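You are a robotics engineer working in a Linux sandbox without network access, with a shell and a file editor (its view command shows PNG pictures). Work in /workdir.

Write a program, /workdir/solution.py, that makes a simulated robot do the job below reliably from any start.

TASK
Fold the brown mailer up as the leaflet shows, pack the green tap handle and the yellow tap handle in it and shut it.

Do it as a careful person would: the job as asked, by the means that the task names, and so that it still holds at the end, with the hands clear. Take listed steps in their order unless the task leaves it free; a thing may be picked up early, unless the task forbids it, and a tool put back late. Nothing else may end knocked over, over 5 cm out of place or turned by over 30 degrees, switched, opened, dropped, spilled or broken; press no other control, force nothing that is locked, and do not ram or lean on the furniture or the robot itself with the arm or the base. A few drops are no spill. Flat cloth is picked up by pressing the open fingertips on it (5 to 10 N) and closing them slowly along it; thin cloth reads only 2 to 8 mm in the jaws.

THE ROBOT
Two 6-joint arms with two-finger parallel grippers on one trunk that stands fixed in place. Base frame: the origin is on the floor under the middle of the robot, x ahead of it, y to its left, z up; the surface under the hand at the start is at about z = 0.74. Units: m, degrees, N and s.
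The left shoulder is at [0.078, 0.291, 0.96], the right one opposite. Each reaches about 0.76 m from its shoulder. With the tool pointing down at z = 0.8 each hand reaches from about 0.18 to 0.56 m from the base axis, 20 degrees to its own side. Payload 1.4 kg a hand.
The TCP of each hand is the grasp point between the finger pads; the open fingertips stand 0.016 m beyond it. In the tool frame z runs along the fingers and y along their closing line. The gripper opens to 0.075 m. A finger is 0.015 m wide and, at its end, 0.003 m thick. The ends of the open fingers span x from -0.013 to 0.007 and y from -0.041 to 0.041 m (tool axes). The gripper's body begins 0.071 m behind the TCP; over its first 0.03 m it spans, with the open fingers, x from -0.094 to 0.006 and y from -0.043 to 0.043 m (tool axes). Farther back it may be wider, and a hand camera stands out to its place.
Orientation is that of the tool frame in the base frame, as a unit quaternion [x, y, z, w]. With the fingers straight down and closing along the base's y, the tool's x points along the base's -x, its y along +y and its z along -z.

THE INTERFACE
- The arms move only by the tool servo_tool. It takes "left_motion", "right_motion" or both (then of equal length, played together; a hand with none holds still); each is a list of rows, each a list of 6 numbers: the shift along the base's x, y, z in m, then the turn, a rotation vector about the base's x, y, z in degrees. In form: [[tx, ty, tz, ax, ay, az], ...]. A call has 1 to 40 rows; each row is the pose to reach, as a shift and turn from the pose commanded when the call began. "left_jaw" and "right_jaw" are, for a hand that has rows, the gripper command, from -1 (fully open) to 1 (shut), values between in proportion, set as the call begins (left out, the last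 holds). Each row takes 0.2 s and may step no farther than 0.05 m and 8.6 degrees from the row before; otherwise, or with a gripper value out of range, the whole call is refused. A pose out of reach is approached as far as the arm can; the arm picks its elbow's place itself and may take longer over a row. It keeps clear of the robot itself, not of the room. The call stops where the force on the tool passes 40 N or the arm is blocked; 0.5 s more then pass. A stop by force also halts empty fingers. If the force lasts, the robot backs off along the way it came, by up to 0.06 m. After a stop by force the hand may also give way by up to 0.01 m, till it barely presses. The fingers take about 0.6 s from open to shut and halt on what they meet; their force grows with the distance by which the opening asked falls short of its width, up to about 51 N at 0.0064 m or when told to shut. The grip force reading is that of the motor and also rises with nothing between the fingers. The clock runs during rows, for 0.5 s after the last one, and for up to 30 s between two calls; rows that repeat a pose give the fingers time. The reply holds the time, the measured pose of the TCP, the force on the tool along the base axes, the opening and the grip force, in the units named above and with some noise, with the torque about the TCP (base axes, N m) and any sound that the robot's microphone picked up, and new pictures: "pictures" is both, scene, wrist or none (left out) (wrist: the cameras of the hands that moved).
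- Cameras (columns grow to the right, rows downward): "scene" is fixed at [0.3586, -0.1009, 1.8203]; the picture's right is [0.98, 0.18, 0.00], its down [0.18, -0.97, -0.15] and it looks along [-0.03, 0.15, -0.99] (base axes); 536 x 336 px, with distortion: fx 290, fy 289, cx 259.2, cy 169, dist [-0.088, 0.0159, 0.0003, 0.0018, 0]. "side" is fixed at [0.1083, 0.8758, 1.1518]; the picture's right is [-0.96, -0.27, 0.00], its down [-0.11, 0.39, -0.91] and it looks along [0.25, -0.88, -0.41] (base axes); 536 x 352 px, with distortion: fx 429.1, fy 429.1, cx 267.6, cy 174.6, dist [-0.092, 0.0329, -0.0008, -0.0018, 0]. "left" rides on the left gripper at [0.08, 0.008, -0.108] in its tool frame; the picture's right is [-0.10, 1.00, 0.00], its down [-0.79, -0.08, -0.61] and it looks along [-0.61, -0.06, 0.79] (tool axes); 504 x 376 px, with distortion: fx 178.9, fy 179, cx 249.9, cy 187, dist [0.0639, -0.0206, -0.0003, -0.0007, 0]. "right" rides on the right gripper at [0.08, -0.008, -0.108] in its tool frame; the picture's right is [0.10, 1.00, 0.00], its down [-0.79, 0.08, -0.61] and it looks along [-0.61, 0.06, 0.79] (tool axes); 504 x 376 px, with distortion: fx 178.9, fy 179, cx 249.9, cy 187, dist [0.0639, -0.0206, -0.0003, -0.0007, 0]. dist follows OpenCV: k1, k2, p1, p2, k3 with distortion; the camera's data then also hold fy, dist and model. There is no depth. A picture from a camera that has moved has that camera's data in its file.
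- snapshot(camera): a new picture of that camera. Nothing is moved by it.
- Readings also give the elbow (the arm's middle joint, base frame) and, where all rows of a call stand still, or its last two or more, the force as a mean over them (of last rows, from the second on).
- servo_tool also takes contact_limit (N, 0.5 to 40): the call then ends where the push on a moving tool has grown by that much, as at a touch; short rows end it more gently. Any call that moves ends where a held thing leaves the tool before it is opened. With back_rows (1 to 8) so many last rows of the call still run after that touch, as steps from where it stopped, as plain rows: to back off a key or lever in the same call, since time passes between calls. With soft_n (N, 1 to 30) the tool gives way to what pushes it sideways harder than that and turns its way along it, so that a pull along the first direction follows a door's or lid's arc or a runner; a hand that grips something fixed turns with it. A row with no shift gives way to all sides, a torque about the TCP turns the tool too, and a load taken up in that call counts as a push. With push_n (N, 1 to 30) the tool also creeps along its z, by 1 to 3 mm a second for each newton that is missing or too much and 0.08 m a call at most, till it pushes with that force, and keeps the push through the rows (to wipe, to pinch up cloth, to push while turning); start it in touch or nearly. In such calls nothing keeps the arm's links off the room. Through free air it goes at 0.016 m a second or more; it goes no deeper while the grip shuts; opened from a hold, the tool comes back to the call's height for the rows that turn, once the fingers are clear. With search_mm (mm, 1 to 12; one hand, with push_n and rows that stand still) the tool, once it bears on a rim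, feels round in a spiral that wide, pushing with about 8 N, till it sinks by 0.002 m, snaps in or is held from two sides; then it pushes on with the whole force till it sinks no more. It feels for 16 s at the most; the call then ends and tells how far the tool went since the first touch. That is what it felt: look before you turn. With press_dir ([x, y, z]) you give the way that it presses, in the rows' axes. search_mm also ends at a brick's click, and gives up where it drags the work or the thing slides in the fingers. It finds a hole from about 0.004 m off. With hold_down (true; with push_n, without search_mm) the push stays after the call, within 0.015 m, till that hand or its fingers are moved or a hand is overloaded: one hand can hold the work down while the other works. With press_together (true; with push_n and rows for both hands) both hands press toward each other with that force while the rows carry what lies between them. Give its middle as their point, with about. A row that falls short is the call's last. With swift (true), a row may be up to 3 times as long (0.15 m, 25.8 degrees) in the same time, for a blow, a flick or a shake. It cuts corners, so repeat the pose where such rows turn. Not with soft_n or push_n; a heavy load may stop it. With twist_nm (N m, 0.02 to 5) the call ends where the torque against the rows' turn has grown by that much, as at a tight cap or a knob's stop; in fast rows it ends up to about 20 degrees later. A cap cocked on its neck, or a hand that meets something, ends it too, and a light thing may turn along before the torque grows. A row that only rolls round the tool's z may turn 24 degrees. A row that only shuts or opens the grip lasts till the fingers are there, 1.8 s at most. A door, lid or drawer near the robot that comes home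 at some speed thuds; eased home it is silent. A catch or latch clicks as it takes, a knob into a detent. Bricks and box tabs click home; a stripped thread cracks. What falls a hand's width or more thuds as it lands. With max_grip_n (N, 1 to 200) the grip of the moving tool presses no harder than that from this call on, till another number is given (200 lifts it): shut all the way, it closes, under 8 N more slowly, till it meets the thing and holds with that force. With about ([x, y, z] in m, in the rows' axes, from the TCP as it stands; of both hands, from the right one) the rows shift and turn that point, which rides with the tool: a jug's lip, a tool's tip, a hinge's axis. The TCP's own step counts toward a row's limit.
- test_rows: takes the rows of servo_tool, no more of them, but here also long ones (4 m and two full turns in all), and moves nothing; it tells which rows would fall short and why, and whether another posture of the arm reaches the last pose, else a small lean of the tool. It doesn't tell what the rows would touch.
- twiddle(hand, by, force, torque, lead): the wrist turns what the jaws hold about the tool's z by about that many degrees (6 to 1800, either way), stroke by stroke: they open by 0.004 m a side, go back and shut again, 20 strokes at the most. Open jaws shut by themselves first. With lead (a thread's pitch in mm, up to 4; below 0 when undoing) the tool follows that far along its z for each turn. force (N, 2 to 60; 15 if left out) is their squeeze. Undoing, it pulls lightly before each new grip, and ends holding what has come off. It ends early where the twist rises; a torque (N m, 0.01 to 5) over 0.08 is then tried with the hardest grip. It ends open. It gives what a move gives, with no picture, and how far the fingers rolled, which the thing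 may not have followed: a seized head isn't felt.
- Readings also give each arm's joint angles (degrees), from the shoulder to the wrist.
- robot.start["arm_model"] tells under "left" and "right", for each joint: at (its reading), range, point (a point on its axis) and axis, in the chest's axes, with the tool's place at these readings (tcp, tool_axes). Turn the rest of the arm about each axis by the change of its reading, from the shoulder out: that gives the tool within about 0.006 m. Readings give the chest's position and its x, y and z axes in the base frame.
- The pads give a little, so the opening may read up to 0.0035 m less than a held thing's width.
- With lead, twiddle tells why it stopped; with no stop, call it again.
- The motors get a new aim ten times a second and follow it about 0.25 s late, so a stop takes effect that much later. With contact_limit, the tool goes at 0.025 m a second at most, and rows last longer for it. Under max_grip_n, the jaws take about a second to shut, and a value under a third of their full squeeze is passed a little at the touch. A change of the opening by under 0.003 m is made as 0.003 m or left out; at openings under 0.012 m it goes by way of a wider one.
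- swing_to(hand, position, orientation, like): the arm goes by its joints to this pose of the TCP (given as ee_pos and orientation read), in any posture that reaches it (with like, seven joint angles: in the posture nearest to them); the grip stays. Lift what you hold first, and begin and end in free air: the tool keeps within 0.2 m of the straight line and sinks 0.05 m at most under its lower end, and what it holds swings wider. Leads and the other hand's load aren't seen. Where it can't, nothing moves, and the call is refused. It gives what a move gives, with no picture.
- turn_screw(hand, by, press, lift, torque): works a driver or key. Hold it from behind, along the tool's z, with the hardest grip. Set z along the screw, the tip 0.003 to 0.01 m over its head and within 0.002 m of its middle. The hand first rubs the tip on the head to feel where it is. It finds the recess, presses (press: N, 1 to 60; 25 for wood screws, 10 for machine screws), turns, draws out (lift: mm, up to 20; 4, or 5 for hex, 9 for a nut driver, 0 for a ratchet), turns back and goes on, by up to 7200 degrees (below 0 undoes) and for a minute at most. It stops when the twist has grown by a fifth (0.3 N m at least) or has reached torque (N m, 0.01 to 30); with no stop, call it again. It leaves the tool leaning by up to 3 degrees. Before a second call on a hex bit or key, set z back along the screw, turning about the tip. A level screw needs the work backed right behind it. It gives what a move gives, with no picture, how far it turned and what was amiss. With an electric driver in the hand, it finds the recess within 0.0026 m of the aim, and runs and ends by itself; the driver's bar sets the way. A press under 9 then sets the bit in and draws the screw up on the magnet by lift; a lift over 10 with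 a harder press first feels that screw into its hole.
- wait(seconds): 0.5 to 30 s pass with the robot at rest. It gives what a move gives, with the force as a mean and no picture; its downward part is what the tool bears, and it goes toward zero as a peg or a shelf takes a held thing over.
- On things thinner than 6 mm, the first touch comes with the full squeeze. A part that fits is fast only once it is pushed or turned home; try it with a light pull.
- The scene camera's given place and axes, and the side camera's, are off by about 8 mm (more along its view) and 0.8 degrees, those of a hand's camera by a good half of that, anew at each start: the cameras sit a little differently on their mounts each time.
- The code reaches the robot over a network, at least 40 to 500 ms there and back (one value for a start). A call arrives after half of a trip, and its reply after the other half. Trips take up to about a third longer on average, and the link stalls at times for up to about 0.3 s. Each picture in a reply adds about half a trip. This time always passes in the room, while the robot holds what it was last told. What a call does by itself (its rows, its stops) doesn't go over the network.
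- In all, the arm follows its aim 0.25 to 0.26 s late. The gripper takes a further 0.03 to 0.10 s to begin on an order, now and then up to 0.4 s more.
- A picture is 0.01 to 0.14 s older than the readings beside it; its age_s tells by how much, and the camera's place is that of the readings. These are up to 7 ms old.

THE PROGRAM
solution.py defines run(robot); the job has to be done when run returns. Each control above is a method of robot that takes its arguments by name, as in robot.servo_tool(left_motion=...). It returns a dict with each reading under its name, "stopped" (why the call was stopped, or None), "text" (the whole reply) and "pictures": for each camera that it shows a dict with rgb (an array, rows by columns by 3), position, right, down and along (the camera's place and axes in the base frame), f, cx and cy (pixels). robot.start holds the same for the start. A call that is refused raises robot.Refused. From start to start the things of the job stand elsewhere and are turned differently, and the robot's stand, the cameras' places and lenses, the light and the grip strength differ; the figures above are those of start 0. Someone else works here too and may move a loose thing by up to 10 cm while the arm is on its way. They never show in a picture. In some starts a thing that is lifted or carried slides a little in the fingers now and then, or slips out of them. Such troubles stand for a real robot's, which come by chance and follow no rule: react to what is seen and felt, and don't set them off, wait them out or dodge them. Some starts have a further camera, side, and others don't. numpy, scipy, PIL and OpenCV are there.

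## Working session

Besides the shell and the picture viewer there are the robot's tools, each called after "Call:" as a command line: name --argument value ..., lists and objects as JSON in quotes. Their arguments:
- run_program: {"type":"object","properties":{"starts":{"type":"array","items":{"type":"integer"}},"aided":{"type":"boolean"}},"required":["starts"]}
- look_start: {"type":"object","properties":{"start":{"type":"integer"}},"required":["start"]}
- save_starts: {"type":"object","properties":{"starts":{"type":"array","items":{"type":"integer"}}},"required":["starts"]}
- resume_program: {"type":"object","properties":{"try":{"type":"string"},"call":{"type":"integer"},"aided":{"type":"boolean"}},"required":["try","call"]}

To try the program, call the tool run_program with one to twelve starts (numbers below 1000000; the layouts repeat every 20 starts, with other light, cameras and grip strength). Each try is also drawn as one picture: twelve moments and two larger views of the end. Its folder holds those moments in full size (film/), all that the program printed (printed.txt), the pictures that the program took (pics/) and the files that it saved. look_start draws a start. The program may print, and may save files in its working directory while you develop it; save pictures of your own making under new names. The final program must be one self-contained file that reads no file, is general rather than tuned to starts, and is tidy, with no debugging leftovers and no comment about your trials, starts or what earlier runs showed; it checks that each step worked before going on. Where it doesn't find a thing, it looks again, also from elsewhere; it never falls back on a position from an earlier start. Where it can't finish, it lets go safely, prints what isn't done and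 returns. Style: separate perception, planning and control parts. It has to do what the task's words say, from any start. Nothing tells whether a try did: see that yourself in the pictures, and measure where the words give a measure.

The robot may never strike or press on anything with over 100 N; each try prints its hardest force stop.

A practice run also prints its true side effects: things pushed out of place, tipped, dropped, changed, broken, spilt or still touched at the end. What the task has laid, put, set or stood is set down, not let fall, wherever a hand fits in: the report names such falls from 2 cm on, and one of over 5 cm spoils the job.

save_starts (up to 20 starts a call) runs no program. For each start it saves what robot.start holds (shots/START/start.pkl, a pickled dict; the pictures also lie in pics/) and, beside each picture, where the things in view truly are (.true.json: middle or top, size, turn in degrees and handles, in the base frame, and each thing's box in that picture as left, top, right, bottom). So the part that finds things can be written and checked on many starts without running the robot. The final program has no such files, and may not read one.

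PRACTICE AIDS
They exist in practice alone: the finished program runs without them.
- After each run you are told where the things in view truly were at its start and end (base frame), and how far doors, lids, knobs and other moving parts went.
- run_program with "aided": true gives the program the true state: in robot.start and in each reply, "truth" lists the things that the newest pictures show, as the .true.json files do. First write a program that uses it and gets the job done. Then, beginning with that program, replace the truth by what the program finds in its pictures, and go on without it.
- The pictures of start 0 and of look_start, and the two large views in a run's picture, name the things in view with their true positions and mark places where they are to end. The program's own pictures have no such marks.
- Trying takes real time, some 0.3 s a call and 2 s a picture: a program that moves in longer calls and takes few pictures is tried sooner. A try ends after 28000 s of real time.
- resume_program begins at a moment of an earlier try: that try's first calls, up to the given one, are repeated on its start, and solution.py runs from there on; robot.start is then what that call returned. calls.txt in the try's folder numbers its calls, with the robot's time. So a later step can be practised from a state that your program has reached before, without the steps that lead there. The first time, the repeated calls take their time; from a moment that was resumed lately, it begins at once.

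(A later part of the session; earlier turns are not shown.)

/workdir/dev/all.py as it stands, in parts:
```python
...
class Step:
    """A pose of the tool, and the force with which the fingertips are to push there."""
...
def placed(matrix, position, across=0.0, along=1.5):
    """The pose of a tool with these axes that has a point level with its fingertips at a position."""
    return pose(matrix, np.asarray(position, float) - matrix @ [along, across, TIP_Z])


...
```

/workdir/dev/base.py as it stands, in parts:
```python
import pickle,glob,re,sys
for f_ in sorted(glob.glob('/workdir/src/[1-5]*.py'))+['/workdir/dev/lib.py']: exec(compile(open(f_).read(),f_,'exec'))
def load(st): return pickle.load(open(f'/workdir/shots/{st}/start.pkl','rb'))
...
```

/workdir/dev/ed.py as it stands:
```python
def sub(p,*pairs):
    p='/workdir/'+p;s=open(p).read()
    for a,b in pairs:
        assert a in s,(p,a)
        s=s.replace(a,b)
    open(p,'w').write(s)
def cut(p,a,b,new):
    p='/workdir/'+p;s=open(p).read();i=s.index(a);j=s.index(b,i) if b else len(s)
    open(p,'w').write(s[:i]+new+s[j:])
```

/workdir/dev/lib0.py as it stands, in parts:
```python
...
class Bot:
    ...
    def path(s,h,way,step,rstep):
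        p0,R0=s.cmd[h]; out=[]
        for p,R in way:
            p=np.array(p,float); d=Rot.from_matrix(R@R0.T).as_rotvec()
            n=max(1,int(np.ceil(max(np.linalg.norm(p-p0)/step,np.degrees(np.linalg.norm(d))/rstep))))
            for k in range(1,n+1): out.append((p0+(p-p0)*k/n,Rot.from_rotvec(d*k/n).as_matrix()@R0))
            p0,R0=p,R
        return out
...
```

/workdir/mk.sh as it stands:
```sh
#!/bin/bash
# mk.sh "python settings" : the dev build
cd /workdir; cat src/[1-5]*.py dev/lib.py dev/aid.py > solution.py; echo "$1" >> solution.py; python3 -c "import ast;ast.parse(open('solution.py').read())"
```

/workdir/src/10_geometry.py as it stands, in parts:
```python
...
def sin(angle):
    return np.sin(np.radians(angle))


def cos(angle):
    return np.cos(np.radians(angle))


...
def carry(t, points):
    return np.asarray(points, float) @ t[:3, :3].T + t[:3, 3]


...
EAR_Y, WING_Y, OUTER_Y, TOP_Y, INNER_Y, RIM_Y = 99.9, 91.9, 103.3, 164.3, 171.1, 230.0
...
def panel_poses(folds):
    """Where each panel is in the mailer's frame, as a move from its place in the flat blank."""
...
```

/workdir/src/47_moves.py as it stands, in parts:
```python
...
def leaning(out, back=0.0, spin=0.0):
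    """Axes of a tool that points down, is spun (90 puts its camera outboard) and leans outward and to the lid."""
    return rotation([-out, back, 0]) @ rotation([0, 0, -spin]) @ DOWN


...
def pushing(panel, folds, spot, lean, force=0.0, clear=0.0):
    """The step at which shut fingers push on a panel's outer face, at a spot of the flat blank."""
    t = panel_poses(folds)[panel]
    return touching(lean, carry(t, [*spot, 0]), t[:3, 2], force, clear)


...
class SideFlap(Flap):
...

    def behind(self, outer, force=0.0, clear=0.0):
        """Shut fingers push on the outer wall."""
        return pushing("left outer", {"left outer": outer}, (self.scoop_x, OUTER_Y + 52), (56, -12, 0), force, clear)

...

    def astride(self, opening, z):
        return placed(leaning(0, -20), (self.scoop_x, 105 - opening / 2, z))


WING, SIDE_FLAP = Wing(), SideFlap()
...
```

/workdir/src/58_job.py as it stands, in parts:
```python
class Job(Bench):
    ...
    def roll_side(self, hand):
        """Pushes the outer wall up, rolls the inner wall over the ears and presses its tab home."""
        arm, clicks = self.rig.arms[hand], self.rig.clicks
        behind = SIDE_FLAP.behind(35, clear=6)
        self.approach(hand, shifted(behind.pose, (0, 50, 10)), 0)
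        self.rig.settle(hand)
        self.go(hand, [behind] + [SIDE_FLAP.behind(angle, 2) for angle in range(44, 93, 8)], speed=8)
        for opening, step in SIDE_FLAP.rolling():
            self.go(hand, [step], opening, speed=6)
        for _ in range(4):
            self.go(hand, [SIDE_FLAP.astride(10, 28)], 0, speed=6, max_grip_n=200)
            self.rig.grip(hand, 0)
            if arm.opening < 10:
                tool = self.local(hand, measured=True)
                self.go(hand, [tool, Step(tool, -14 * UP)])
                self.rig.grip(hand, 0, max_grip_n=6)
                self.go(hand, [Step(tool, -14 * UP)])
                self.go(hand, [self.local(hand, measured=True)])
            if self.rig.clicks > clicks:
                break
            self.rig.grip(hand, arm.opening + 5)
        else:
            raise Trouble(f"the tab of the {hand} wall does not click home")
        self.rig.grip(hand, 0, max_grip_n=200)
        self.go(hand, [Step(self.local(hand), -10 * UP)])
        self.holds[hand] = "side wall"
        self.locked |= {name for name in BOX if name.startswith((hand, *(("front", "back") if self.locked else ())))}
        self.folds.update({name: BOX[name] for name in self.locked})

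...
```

```bash
cd /workdir; for s in 201 212; do echo "--- $s"; awk '/^== 8/,/^== 9/' runs/088_start$s/log.txt | head -44 | cut -c1-140; done; echo; awk '/^== 9/,/^== 10/' runs/088_start212/log.txt | head -34 | cut -c1-140
```

```text
--- 201
== 8 roll the left wall in call 556 t 1020
36 raise_side c569 [434.1, -6.5, 2.1] d[0, 0, 0] e[-2.5, 0.2, -0.3] fit208  | Rfe~90/86
  pinch a side wall 2.3
37 raise_side c587 [432.3, -4.9, 3.2] d[-2, 2, 1] e[-2.3, 0.7, -0.2] fit208 Lt=5 Li=23 | Lt~22/5 Li~6/23 Rfe~90/86
38 roll_first_side c592 [433.4, -4.6, 3.5] d[1, 0, 0] e[-1.2, 1.0, 0.1] fit360 Lo=37 | Lt~21/5 Li~5/23
  c599 r -1,79,60 m2,2,4 p0,0,-10 o71 box1,-1,0 B=71
  c601 r 0,79,58 m2,1,4 p0,0,-15 o60 box1,-1,0 B=74 F=72
  c603 r -1,78,57 m3,0,4 p0,0,-15 o50 box1,-1,0 B=81 F=75
  c605 r -1,78,54 m3,0,3 p0,0,-15 o39 box1,-1,0 B=85 F=80
  c607 r -1,78,52 m3,0,3 p0,0,-15 o30 box1,-1,0 B=87 F=84
39 press_ears c610 [432.8, -5.1, 3.4] d[-1, 0, 0] e[-1.8, 0.5, 0.0] fit259  | Lt~22/5 Li~6/23
  c612 r 1,78,51 m2,1,3 p0,0,-15 o25 box2,-1,0 F=88
40 press_ears c615 [432.2, -4.7, 3.0] d[-1, 0, 0] e[-2.4, 0.9, -0.3] fit266  | Lt~22/5 Li~6/23 Rw~18/22
  c617 r -1,76,52 m2,-2,1 p0,0,-15 o25 box2,-1,0 B=89 F=85 Rbe=94 Rfe=93
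41 press_ears c620 [431.8, -4.8, 2.9] d[0, 0, 0] e[-2.8, 0.9, -0.4] fit240  | Lt~22/5 Li~6/23 Rbe~87/94 Rfe~88/93 Rw~17/22
  c626 l -10,104,50 m3,1,4 p0,-2,0 o0 box3,-1,-1 Lbe=90 Lo=90
  c628 l -6,107,67 m1,1,-1 p0,-1,0 o26 box-4,-5,3 Lo=87 Rbe=100 Rfe=102
  c630 l -6,100,72 m2,2,0 p0,-1,-1 o44 box-4,-5,3 Lo=90 Li=25
  c632 l -8,86,71 m4,1,1 p0,-1,-2 o60 box-4,-5,3 Lt=12 Li=38
  c634 l -7,80,73 m3,4,-2 p0,-1,-2 o60 box-4,-5,3 Lt=15 Li=45
  c636 l -7,78,67 m3,4,-1 p0,-1,-2 o57 box-4,-5,3 Lt=20 Li=55
  c638 l -8,79,59 m2,3,0 p0,0,-2 o54 box-4,-5,3 Li=72
  c640 l -9,82,50 m3,0,3 p0,1,-3 o51 box-4,-5,3 Li=91
  c642 l -10,86,39 m4,-4,5 p0,1,-3 o48 box-4,-5,3 Lo=85 Li=112
  c644 l -10,86,34 m3,-1,5 p0,2,-2 o43 box-4,-5,3 Lo=87 Lt=18 Li=120
  c646 l -10,91,28 m3,-3,4 p0,2,-2 o39 box-4,-5,3 Lo=89 Li=132
  c648 l -9,89,27 m2,2,-3 p0,0,0 o28 box-4,-5,3 Li=136
  c650 l -7,93,26 m1,3,-4 p0,0,0 o19 box-4,-5,2 Lt=33 Li=131
  c652 l -4,97,27 m-3,3,1 p0,0,0 o8 box-1,-4,1 Lt=55 Li=124
  c655 l -5,98,25 m2,-1,2 p0,0,-14 o8 box-1,-4,1 Lt=58 Li=122
  c658 l -6,98,18 m3,0,10 p0,0,-14 o9 box-1,-4,1 Lt=60 Li=119
  c660 l -5,97,17 m-1,1,0 p0,0,0 o9 box-1,-4,1 
  c663 l -3,99,22 m-3,1,7 p0,0,0 o8 box-1,-2,1 Lt=57 Li=123
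  c666 l -6,99,16 m2,-1,5 p0,0,-14 o8 box-2,-2,1 
  c669 l -6,99,16 m2,-1,6 p0,0,-14 o9 box-2,-2,1 Lt=60 Li=119
  c671 l -4,99,16 m-2,1,-1 p0,0,0 o9 box-2,-2,1 
  c674 l -4,100,21 m-3,0,7 p0,0,0 o8 box-2,-1,1 Lt=57 Li=122
  c677 l -6,101,16 m2,-1,6 p0,0,-14 o8 box-3,-1,1 
  c680 l -6,101,15 m2,-1,6 p0,0,-14 o9 box-3,-1,1 Lt=60 Li=119
  c682 l -5,100,16 m-1,1,-1 p0,0,0 o9 box-3,-1,1 
  c685 l -4,100,21 m-2,0,8 p0,0,0 o8 box-2,0,0 Lt=57 Li=122
  c688 l -7,101,15 m3,0,6 p0,0,-14 o8 box-3,-1,1 Lt=58
  c691 l -7,101,11 m3,0,10 p0,0,-14 o9 box-3,-1,1 Lt=60 Li=119
  c693 l -6,100,11 m-1,1,0 p0,0,0 o9 box-3,-1,1 
--- 212
== 8 roll the left wall in call 448 t 848
30 raise_side c461 [428.6, 5.9, 4.3] d[0, 0, 0] e[-3.2, -1.2, -0.0] fit203  | Rfe~90/86
  pinch a side wall 2.4
31 raise_side c479 [426.6, 7.1, 5.2] d[-2, 1, 1] e[-3.1, -1.9, -0.1] fit212 Lt=22 Li=5 | Li~0/5 Rfe~91/86
32 roll_first_side c484 [428.1, 8.2, 5.6] d[1, 1, 0] e[-1.6, -0.8, 0.3] fit367 Lo=35 | Li~0/5
  c490 r -3,79,59 m3,1,4 p0,0,-10 o68 box2,1,0 B=74 Rbe=89 Rfe=87
  c492 r -4,78,58 m5,1,4 p0,0,-15 o58 box2,1,0 B=76 F=70
  c494 r -4,77,56 m5,0,4 p0,0,-15 o48 box2,1,0 F=75
  c496 r -4,77,54 m5,0,3 p0,0,-15 o39 box2,1,0 F=80
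  c498 r -3,77,52 m5,0,3 p0,0,-15 o30 box2,1,0 F=85
33 press_ears c501 [428.2, 7.6, 5.5] d[0, -1, 0] e[-1.5, -1.4, 0.2] fit275  | Li~1/4
  c503 r -6,76,51 m7,-1,1 p0,0,-15 o22 box2,1,0 B=84 F=87
34 press_ears c506 [428.1, 7.7, 5.6] d[0, 0, 0] e[-1.6, -1.3, 0.3] fit275  | 
  c508 r -7,76,49 m8,-2,1 p0,0,-15 o18 box1,1,0 B=87
35 press_ears c511 [427.3, 7.5, 5.6] d[-1, 0, 0] e[-1.4, -1.5, 0.3] fit259  | 
  c517 l -8,104,53 m1,1,1 p0,-2,0 o0 box3,1,0 Lbe=90 Lo=90
  c519 l -5,107,65 m0,1,1 p0,-1,0 o26 box0,-2,1 Lo=89 Rbe=97 Rfe=100 Ro=2
  c521 l -5,100,73 m0,2,-1 p0,-1,-1 o44 box0,-2,1 Lt=26
  c523 l -6,88,71 m2,0,2 p0,-1,-2 o60 box0,-2,1 Lt=41 Li=10
  c525 l -5,81,71 m1,3,-1 p0,-1,-2 o60 box0,-2,1 Lt=46 Li=13
  c527 l -6,80,66 m1,3,0 p0,-1,-2 o57 box0,-2,1 Lt=57
  c529 l -6,80,56 m1,2,3 p0,0,-2 o54 box0,-2,1 Lt=79
  c531 l -7,82,47 m1,0,6 p0,1,-3 o51 box0,-2,1 Lt=98
  c533 l -7,84,40 m1,-2,5 p0,1,-3 o48 box0,-2,1 Li=27
  c535 l -7,86,35 m1,-2,4 p0,2,-2 o43 box0,-2,1 Li=39
  c537 l -7,90,30 m0,-2,2 p0,2,-2 o38 box0,-2,1 Li=49
  c539 l -5,88,28 m-2,3,-4 p0,0,0 o29 box0,-1,1 Li=55
  c541 l -4,91,28 m-3,4,-6 p0,0,0 o21 box0,-2,1 Lt=92 Li=69
  c543 l -3,95,30 m-4,5,-2 p0,0,0 o8 box1,-3,1 Lt=69 Li=111 Rbe=100 Rfe=104
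  c546 l -5,95,27 m2,0,3 p0,0,-14 o8 box1,-3,1 
  c549 l -5,96,23 m2,0,7 p0,0,-14 o10 box1,-3,1 Lt=81 Li=99
  c551 l -4,94,23 m-1,1,0 p0,0,0 o10 box1,-3,1 
  c554 l -6,95,21 m0,1,2 p0,0,-10 o8 box1,-3,1 
== 9 roll the right wall in call 556 t 993

== 9 roll the right wall in call 556 t 993
36 roll_second_side c560 [427.1, 3.7, 5.8] d[0, -4, 0] e[-1.7, -1.2, -0.5] fit269 Rbe=87 Rfe=88 | 
37 raise_side c570 [425.2, 8.7, 4.9] d[-2, 5, -1] e[-1.5, -1.2, -0.4] fit256  | 
  pinch a side wall 2.4
38 raise_side c587 [424.1, 7.8, 4.4] d[-1, -1, -1] e[-1.6, -1.1, 0.1] fit269 Rt=22 | 
  c593 r -8,104,54 m1,0,0 p0,2,0 o0 box2,0,0 Rbe=90 Rfe=90 Ro=90
  c595 r -2,108,67 m-3,0,-1 p0,1,0 o26 box3,3,1 Ro=87
  c597 r -8,101,72 m4,0,0 p0,1,-1 o44 box3,2,1 Ro=90 Rt=26
  c599 r -7,87,70 m4,0,2 p0,1,-2 o60 box3,2,1 Rt=41 Ri=8
  c601 r -8,82,70 m4,-2,1 p0,1,-2 o60 box3,2,1 Rt=48 Ri=10
  c603 r -8,80,66 m4,-2,0 p0,1,-2 o57 box3,2,1 Rt=59
  c605 r -9,79,57 m4,-2,2 p0,0,-2 o54 box3,2,1 Rt=77
  c607 r -9,82,48 m3,1,5 p0,-1,-3 o51 box3,2,1 Rt=96
  c609 r -9,85,43 m3,2,2 p0,-1,-3 o48 box3,2,1 Rt=99 Ri=21
  c611 r -9,88,37 m3,3,1 p0,-2,-2 o43 box3,2,1 Ri=34
  c613 r -7,89,31 m0,2,2 p0,-2,-2 o38 box3,2,1 Ri=44
  c615 r -7,90,29 m0,-1,-4 p0,0,0 o26 box3,2,1 Ri=56
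  c617 r -6,92,29 m0,-3,-6 p0,0,0 o21 box3,2,1 Rt=94 Ri=67
  c619 r -6,97,30 m0,-3,-2 p0,0,0 o8 box3,3,1 Rt=70 Ri=110
  c622 r -8,98,29 m2,1,2 p0,0,-14 o8 box3,2,1 
  c625 r -8,98,23 m2,1,7 p0,0,-14 o10 box3,2,1 Rt=82 Ri=99
  c627 r -7,97,23 m-1,-1,0 p0,0,0 o10 box3,2,1 
  c630 r -8,98,22 m0,0,1 p0,0,-10 o8 box3,2,1 
== 10 pack the handles call 638 t 1113
```

```bash
cd /workdir; for s in 200 201 202 203 204 205 206 207 208 209 211 212; do echo -n "$s "; grep -o "raise_side c.*" runs/088_start$s/log.txt | grep -o "[LR][ti]=[0-9]*" | tr '\n' ' '; echo; done; cat > /tmp/e.py <<'EOF'
import sys;sys.path.insert(0,'/workdir/dev')
from ed import *
cut('src/47_moves.py','    def behind(self, outer','    def astride(','''    def behind(self, outer, force=0.0, clear=0.0, height=52):
        """Shut fingers push on the outer wall."""
        return pushing("left outer", {"left outer": outer}, (self.scoop_x, OUTER_Y + height), (56, -12, 0), force, clear)

    def rolling(self):
        """Openings and steps with which the inboard finger rolls the inner wall over, while the other one keeps
        the outer wall up. It first presses close to the top, which would else stay unfolded."""
        for rolled, reach, lean, opening, force, way in (
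                (30, 11, 56, 20, 2, 35), (42, 11, 52, 24, 12, 58), (68, 11, 46, 29, 15, 70), (100, 11, 38, 34, 16, 86),
                (96, 13, 38, 36, 3, 90), (88, 28, 30, 48, 2, 88), (90, 42, 18, 54, 2.5, 90), (103, 42, 10, 51, 3, 103),
                (116, 42, 5, 48, 3, 116), (128, 42, 2, 43, 3, 128), (140, 42, 0, 38, 3, 140)):
            top = min(0.77 * rolled if rolled < 45 else 0.9 * rolled, 90)
            t = panel_poses({"left outer": 90, "left top": top, "left inner": rolled - top})["left inner"]
            yield opening, Step(placed(leaning(lean, 0.15 * lean - 20), carry(t, (self.scoop_x, INNER_Y + reach, -1.2)),
                                       -opening / 2 - 1.15), (0, -force * cos(way), -force * sin(way)))
        for opening, z in ((28, 24), (19, 22)):
            yield opening, Step(self.astride(opening, z))

''')
sub('src/58_job.py',
('''[SIDE_FLAP.behind(angle, 2) for angle in range(44, 93, 8)], speed=8)
''','''[SIDE_FLAP.behind(angle, 2) for angle in range(44, 93, 8)]
                + [SIDE_FLAP.behind(87, 1, height=59)], speed=8)
'''))
EOF
python3 /tmp/e.py; ./mk.sh "UNTIL=10;TRIES=2;TRACE=('roll_side','flick');PEEK=();RESUME=('088_start201',8)"
```

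```text
200 Lt=6 Li=19 Ri=3 Rt=23 
201 Lt=5 Li=23 
202 Lt=5 Li=20 
203 Lt=9 Li=16 
204 Lt=5 Li=24 
205 Lt=4 Li=27 
206 Lt=5 Li=24 
207 Lt=6 Li=24 
208 Lt=6 Li=20 Ri=4 Rt=23 
209 Lt=20 Li=5 Ri=3 Rt=24 
211 Lt=5 Li=20 Ri=6 Rt=21 
212 Lt=22 Li=5 Rt=22 
```

Call:
resume_program --try "088_start201" --call 556 --aided true

```text
start 201: the program ran to its end; ended at 1278 s after 199 calls; force stops 0; side effects: none; picture: runs/089_start201/film.png
truly, at the start (base frame, m): brown mailer middle [0.283, -0.032, 0.741], turned -88.0 degrees; green tap handle middle [0.378, 0.335, 0.749], turned -87.0 degrees; brown mailer inside top [0.287, -0.032, 0.743], turned -88.0 degrees; yellow tap handle middle [0.343, -0.287, 0.749], turned -179.0 degrees; brown mailer left outer wall middle [0.279, 0.102, 0.741], turned to -0.0 degrees (shut 90.0, open 0.0); brown mailer left wall top middle [0.279, 0.136, 0.741], turned to -0.0 degrees (shut 90.0, open 0.0); brown mailer left back ear middle [0.36, 0.093, 0.741], turned to 0.0 degrees (shut 90.0, open 0.0); brown mailer left inner wall middle [0.278, 0.169, 0.741], turned to -0.0 degrees (shut 90.0, open 0.0); brown mailer left front ear middle [0.199, 0.089, 0.741], turned to -0.0 degrees (shut 90.0, open 0.0); brown mailer left lid wing middle [0.442, 0.087, 0.741], turned to 0.0 degrees (shut 90.0, open 0.0); brown mailer back wall middle [0.365, -0.029, 0.741], turned to -0.0 degrees (shut 90.0, open 0.0); brown mailer front wall middle [0.202, -0.034, 0.741], turned to 0.0 degrees (shut 90.0, open 0.0); brown mailer right outer wall middle [0.287, -0.166, 0.741], turned to -0.0 degrees (shut 90.0, open 0.0); brown mailer lid middle [0.446, -0.027, 0.741], turned to -0.0 degrees (shut 90.0, open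 0.0); brown mailer right wall top middle [0.288, -0.199, 0.741], turned to -0.0 degrees (shut 90.0, open 0.0); brown mailer right back ear middle [0.367, -0.152, 0.741], turned to 0.0 degrees (shut 90.0, open 0.0)
truly, at the end (base frame, m): brown mailer middle [0.429, 0.006, 0.741], turned -86.0 degrees; green tap handle middle [0.386, 0.423, 0.749], turned 1.0 degrees; brown mailer inside top [0.433, 0.007, 0.743], turned -86.0 degrees; yellow tap handle middle [0.407, -0.404, 0.749], turned -179.0 degrees; brown mailer right wall top middle [0.436, -0.094, 0.803], turned to 81.7 degrees (shut 90.0, open 0.0); brown mailer right front ear middle [0.407, -0.095, 0.771], turned to 89.4 degrees (shut 90.0, open 0.0); brown mailer right inner wall middle [0.436, -0.09, 0.774], turned to 97.5 degrees (shut 90.0, open 0.0); brown mailer right outer wall middle [0.436, -0.097, 0.772], turned to 89.6 degrees (shut 90.0, open 0.0); brown mailer right back ear middle [0.465, -0.092, 0.771], turned to 89.4 degrees (shut 90.0, open 0.0); brown mailer right lid wing middle [0.51, -0.101, 0.849], turned to 21.7 degrees (shut 90.0, open 0.0); brown mailer front wall middle [0.377, 0.003, 0.772], turned to 88.9 degrees (shut 90.0, open 0.0); brown mailer left lid wing middle [0.502, 0.126, 0.844], turned to 0.1 degrees (shut 90.0, open 0.0); brown mailer back wall middle [0.481, 0.01, 0.772], turned to 88.9 degrees (shut 90.0, open 0.0); brown mailer left wall top middle [0.423, 0.106, 0.803], turned to 82.6 degrees (shut 90.0, open 0.0); brown mailer lid middle [0.509, 0.012, 0.844], turned to -32.2 degrees (shut 90.0, open 0.0); brown mailer left outer wall middle [0.423, 0.11, 0.772], turned to 89.6 degrees (shut 90.0, open 0.0)
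truly, parts that move: brown mailer left outer wall turns from 90 (shut) to 0 (open) degrees: -0 at the start, -0 to 90.4 on the way, 89.6 at the end; brown mailer left wall top turns from 90 (shut) to 0 (open) degrees: -0 at the start, -0.1 to 98.1 on the way, 82.6 at the end; brown mailer left back ear turns from 90 (shut) to 0 (open) degrees: 0 at the start, -22.5 to 163 on the way, 89.4 at the end; brown mailer left inner wall turns from 90 (shut) to 0 (open) degrees: -0 at the start, -0 to 110.7 on the way, 96.6 at the end; brown mailer left front ear turns from 90 (shut) to 0 (open) degrees: -0 at the start, -9.5 to 172 on the way, 89.4 at the end; brown mailer left lid wing turns from 90 (shut) to 0 (open) degrees: 0 at the start, -0.1 to 0.1 on the way, 0.1 at the end; brown mailer back wall turns from 90 (shut) to 0 (open) degrees: -0 at the start, -0 to 144.8 on the way, 88.9 at the end; brown mailer front wall turns from 90 (shut) to 0 (open) degrees: 0 at the start, 0 to 139.5 on the way, 88.9 at the end
END t 1277.9
```

```bash
cd /workdir; cat $(ls -d runs/* | tail -1)/log.txt | cut -c1-130
```

```text
== 8 roll the left wall in call 556 t 0
  c563 l -23,210,6 m1,0,-1 p0,0,-2 o58 box2,-1,-1 
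  c565 l -25,198,5 m3,1,1 p0,-11,-6 o58 box2,-1,-1 
  c567 l -25,161,50 m3,-5,2 p0,-4,-6 o58 box2,-1,0 Lt=18 Li=52
  c569 l -23,214,72 m1,-2,-1 p0,0,0 o58 box2,-1,0 Lt=5 Li=23
36 raise_side c573 [434.1, -6.3, 2.1] d[0, 0, 0] e[-2.5, 0.4, -0.3] fit206  | Lt~24/5 Li~2/23 Rfe~90/86
  pinch a side wall 2.3
37 raise_side c591 [432.8, -5.4, 2.8] d[-1, 1, 1] e[-2.8, 0.2, 0.5] fit211  | Lt~25/7 Li~2/23 Rfe~90/86
38 roll_first_side c596 [433.9, -4.8, 3.1] d[1, 1, 0] e[-1.7, 0.8, 0.8] fit363 Lo=36 | Lt~25/7 Li~2/23
39 press_ears c609 [433.1, -4.8, 2.8] d[-1, 0, 0] e[-2.5, 0.9, 0.5] fit274 B=82 F=87 Rbe=88 Rfe=88 | Lt~25/7 Li~2/23
40 press_ears c613 [433.2, -5.3, 2.8] d[0, 0, 0] e[-2.4, 0.4, 0.5] fit234 B=89 F=84 Rbe=92 Rfe=92 | Lt~25/7 Li~3/23 Rbe~87/92 Rfe~
41 press_ears c617 [433.1, -5.6, 2.9] d[0, 0, 0] e[-1.5, 0.0, 0.5] fit250 F=87 | Lt~25/7 Li~3/23 Rbe~87/91 Rw~17/22
  c623 l -5,110,62 m-1,0,-1 p0,-1,0 o0 box2,0,-1 Lbe=89 Lo=85
  c625 l -6,105,67 m1,-2,4 p0,-2,-1 o20 box2,0,-1 Lo=90 Lt=10
  c627 l -8,101,61 m2,2,7 p0,-6,-10 o24 box1,0,0 Lt=33 Li=38
  c629 l -16,96,42 m11,4,20 p0,-5,-14 o29 box1,0,0 Lo=88 Lt=95
  c631 l -20,97,30 m15,3,22 p0,-1,-16 o35 box1,0,0 Lt=98 Li=46
  c633 l -16,96,45 m10,4,8 p0,0,-3 o34 box1,0,0 Lo=85 Lt=84 Li=35
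  c635 l -13,92,50 m8,-1,6 p0,0,-2 o48 box1,0,0 Lo=78 Lt=77 Li=31
  c637 l -14,84,50 m8,-2,8 p0,0,-2 o54 box1,0,0 Lo=82
  c639 l -13,85,44 m7,-4,8 p0,1,-3 o51 box1,0,0 Lo=84 Lt=84 Li=34
  c641 l -12,86,39 m6,-4,6 p0,1,-3 o48 box1,0,0 Lt=80 Li=47
  c643 l -12,88,33 m6,-3,6 p0,2,-2 o42 box1,0,0 Lo=88 Lt=90
  c645 l -12,93,28 m6,-5,5 p0,2,-2 o38 box1,0,0 Lt=98 Li=49
  c647 l -11,91,26 m4,0,-2 p0,0,0 o28 box1,0,0 Li=57
  c649 l -9,94,26 m3,1,-4 p0,0,0 o21 box1,0,0 Lt=92 Li=69
  c651 l -8,99,29 m1,1,0 p0,0,0 o8 box1,-2,-1 Lt=69 Li=111 Rbe=96 Rfe=97
  c654 l -9,100,27 m1,-1,1 p0,0,-14 o8 box1,-2,-1 
  c657 l -10,100,19 m2,-1,9 p0,0,-14 o9 box1,-2,-1 Lt=82 Li=98
  c659 l -9,99,19 m-1,1,0 p0,0,0 o9 box1,-2,-1 
  c662 l -10,99,19 m0,0,1 p0,0,-10 o8 box1,-2,-1 
== 9 roll the right wall in call 664 t 1157
42 roll_second_side c668 [433.1, -5.8, 2.7] d[0, 0, 0] e[-1.5, 1.8, 0.3] fit265 Rbe=87 Rfe=88 | 
  c675 r -21,210,5 m-1,0,-1 p0,0,-2 o58 box1,-1,0 
  c677 r -21,202,4 m-1,3,1 p-1,11,-6 o59 box1,-1,0 
  c679 r -22,161,49 m0,5,3 p0,4,-6 o58 box2,3,0 Rt=48 Ri=16
  c681 r -22,212,70 m0,0,1 p0,0,0 o58 box2,3,0 Rt=21 Ri=4
43 raise_side c685 [432.7, -1.8, 2.4] d[0, 4, 0] e[-2.0, 0.8, -0.0] fit254  | 
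  pinch a side wall 2.5
44 raise_side c703 [433.3, -2.3, 2.5] d[1, 0, 0] e[-1.4, 0.4, 0.1] fit260  | Ri~1/5
  c709 r -6,110,61 m0,0,0 p0,1,0 o0 box1,0,0 Rbe=89 Ro=85
  c711 r -7,105,63 m1,1,8 p0,2,-1 o20 box1,0,0 Ro=90 Rt=27
  c713 r -9,100,59 m4,-2,10 p0,6,-10 o24 box1,0,0 Rt=53 Ri=8
  c715 r -16,94,43 m11,-4,18 p0,5,-14 o29 box1,0,-1 Rt=100 Ri=21
  c717 r -22,95,29 m17,-4,23 p0,1,-16 o34 box1,0,-1 Ri=40
  c719 r -15,95,44 m11,-3,9 p0,0,-3 o35 box1,-1,0 Ro=86 Rt=87 Ri=32
  c721 r -13,90,49 m9,0,7 p0,0,-2 o48 box1,-1,0 Ro=81 Rt=82 Ri=24
  c723 r -14,83,47 m9,2,11 p0,0,-2 o54 box1,-1,0 Ro=85
  c725 r -14,84,45 m8,4,7 p0,-1,-3 o51 box1,-1,0 Rt=88 Ri=28
  c727 r -13,86,41 m7,4,4 p0,-1,-3 o48 box1,-1,0 Rt=84 Ri=39
  c729 r -13,90,33 m6,5,5 p0,-2,-2 o43 box1,-1,0 Ro=88 Rt=98
  c731 r -10,90,31 m4,3,2 p0,-2,-2 o38 box1,-1,0 Ri=42
  c733 r -10,91,27 m4,0,-3 p0,0,0 o27 box1,-1,0 Ro=90 Ri=54
  c735 r -9,94,27 m3,-1,-5 p0,0,0 o21 box1,0,0 Rt=92 Ri=69
  c737 r -10,100,29 m3,0,-1 p0,0,0 o8 box1,0,0 Rt=69 Ri=111
  c740 r -12,100,27 m2,0,2 p0,0,-14 o8 box1,0,0 
  c743 r -12,100,20 m2,1,9 p0,0,-14 o9 box1,0,0 Rt=82 Ri=99
  c745 r -11,100,20 m-1,-1,0 p0,0,0 o9 box1,0,0 
  c748 r -11,101,19 m-1,1,1 p0,0,-10 o8 box1,0,0 
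END t 1277.9
```

```bash
cd /workdir; ls; wc -l src/*; cat mk.sh
```

```text
dev
mk.sh
pics
runs
shots
solution.py
src
src_bak_0030
start0
tab.py
v
   213 src/10_geometry.py
   162 src/20_kinematics.py
   223 src/30_perception.py
    88 src/32_finding.py
    62 src/35_calibration.py
   184 src/37_tracking.py
    63 src/40_planning.py
    91 src/45_routes.py
   374 src/47_moves.py
   227 src/50_control.py
   170 src/55_bench.py
   522 src/58_job.py
  2379 total
#!/bin/bash
# mk.sh "python settings" : the dev build
cd /workdir; cat src/[1-5]*.py dev/lib.py dev/aid.py > solution.py; echo "$1" >> solution.py; python3 -c "import ast;ast.parse(open('solution.py').read())"
```

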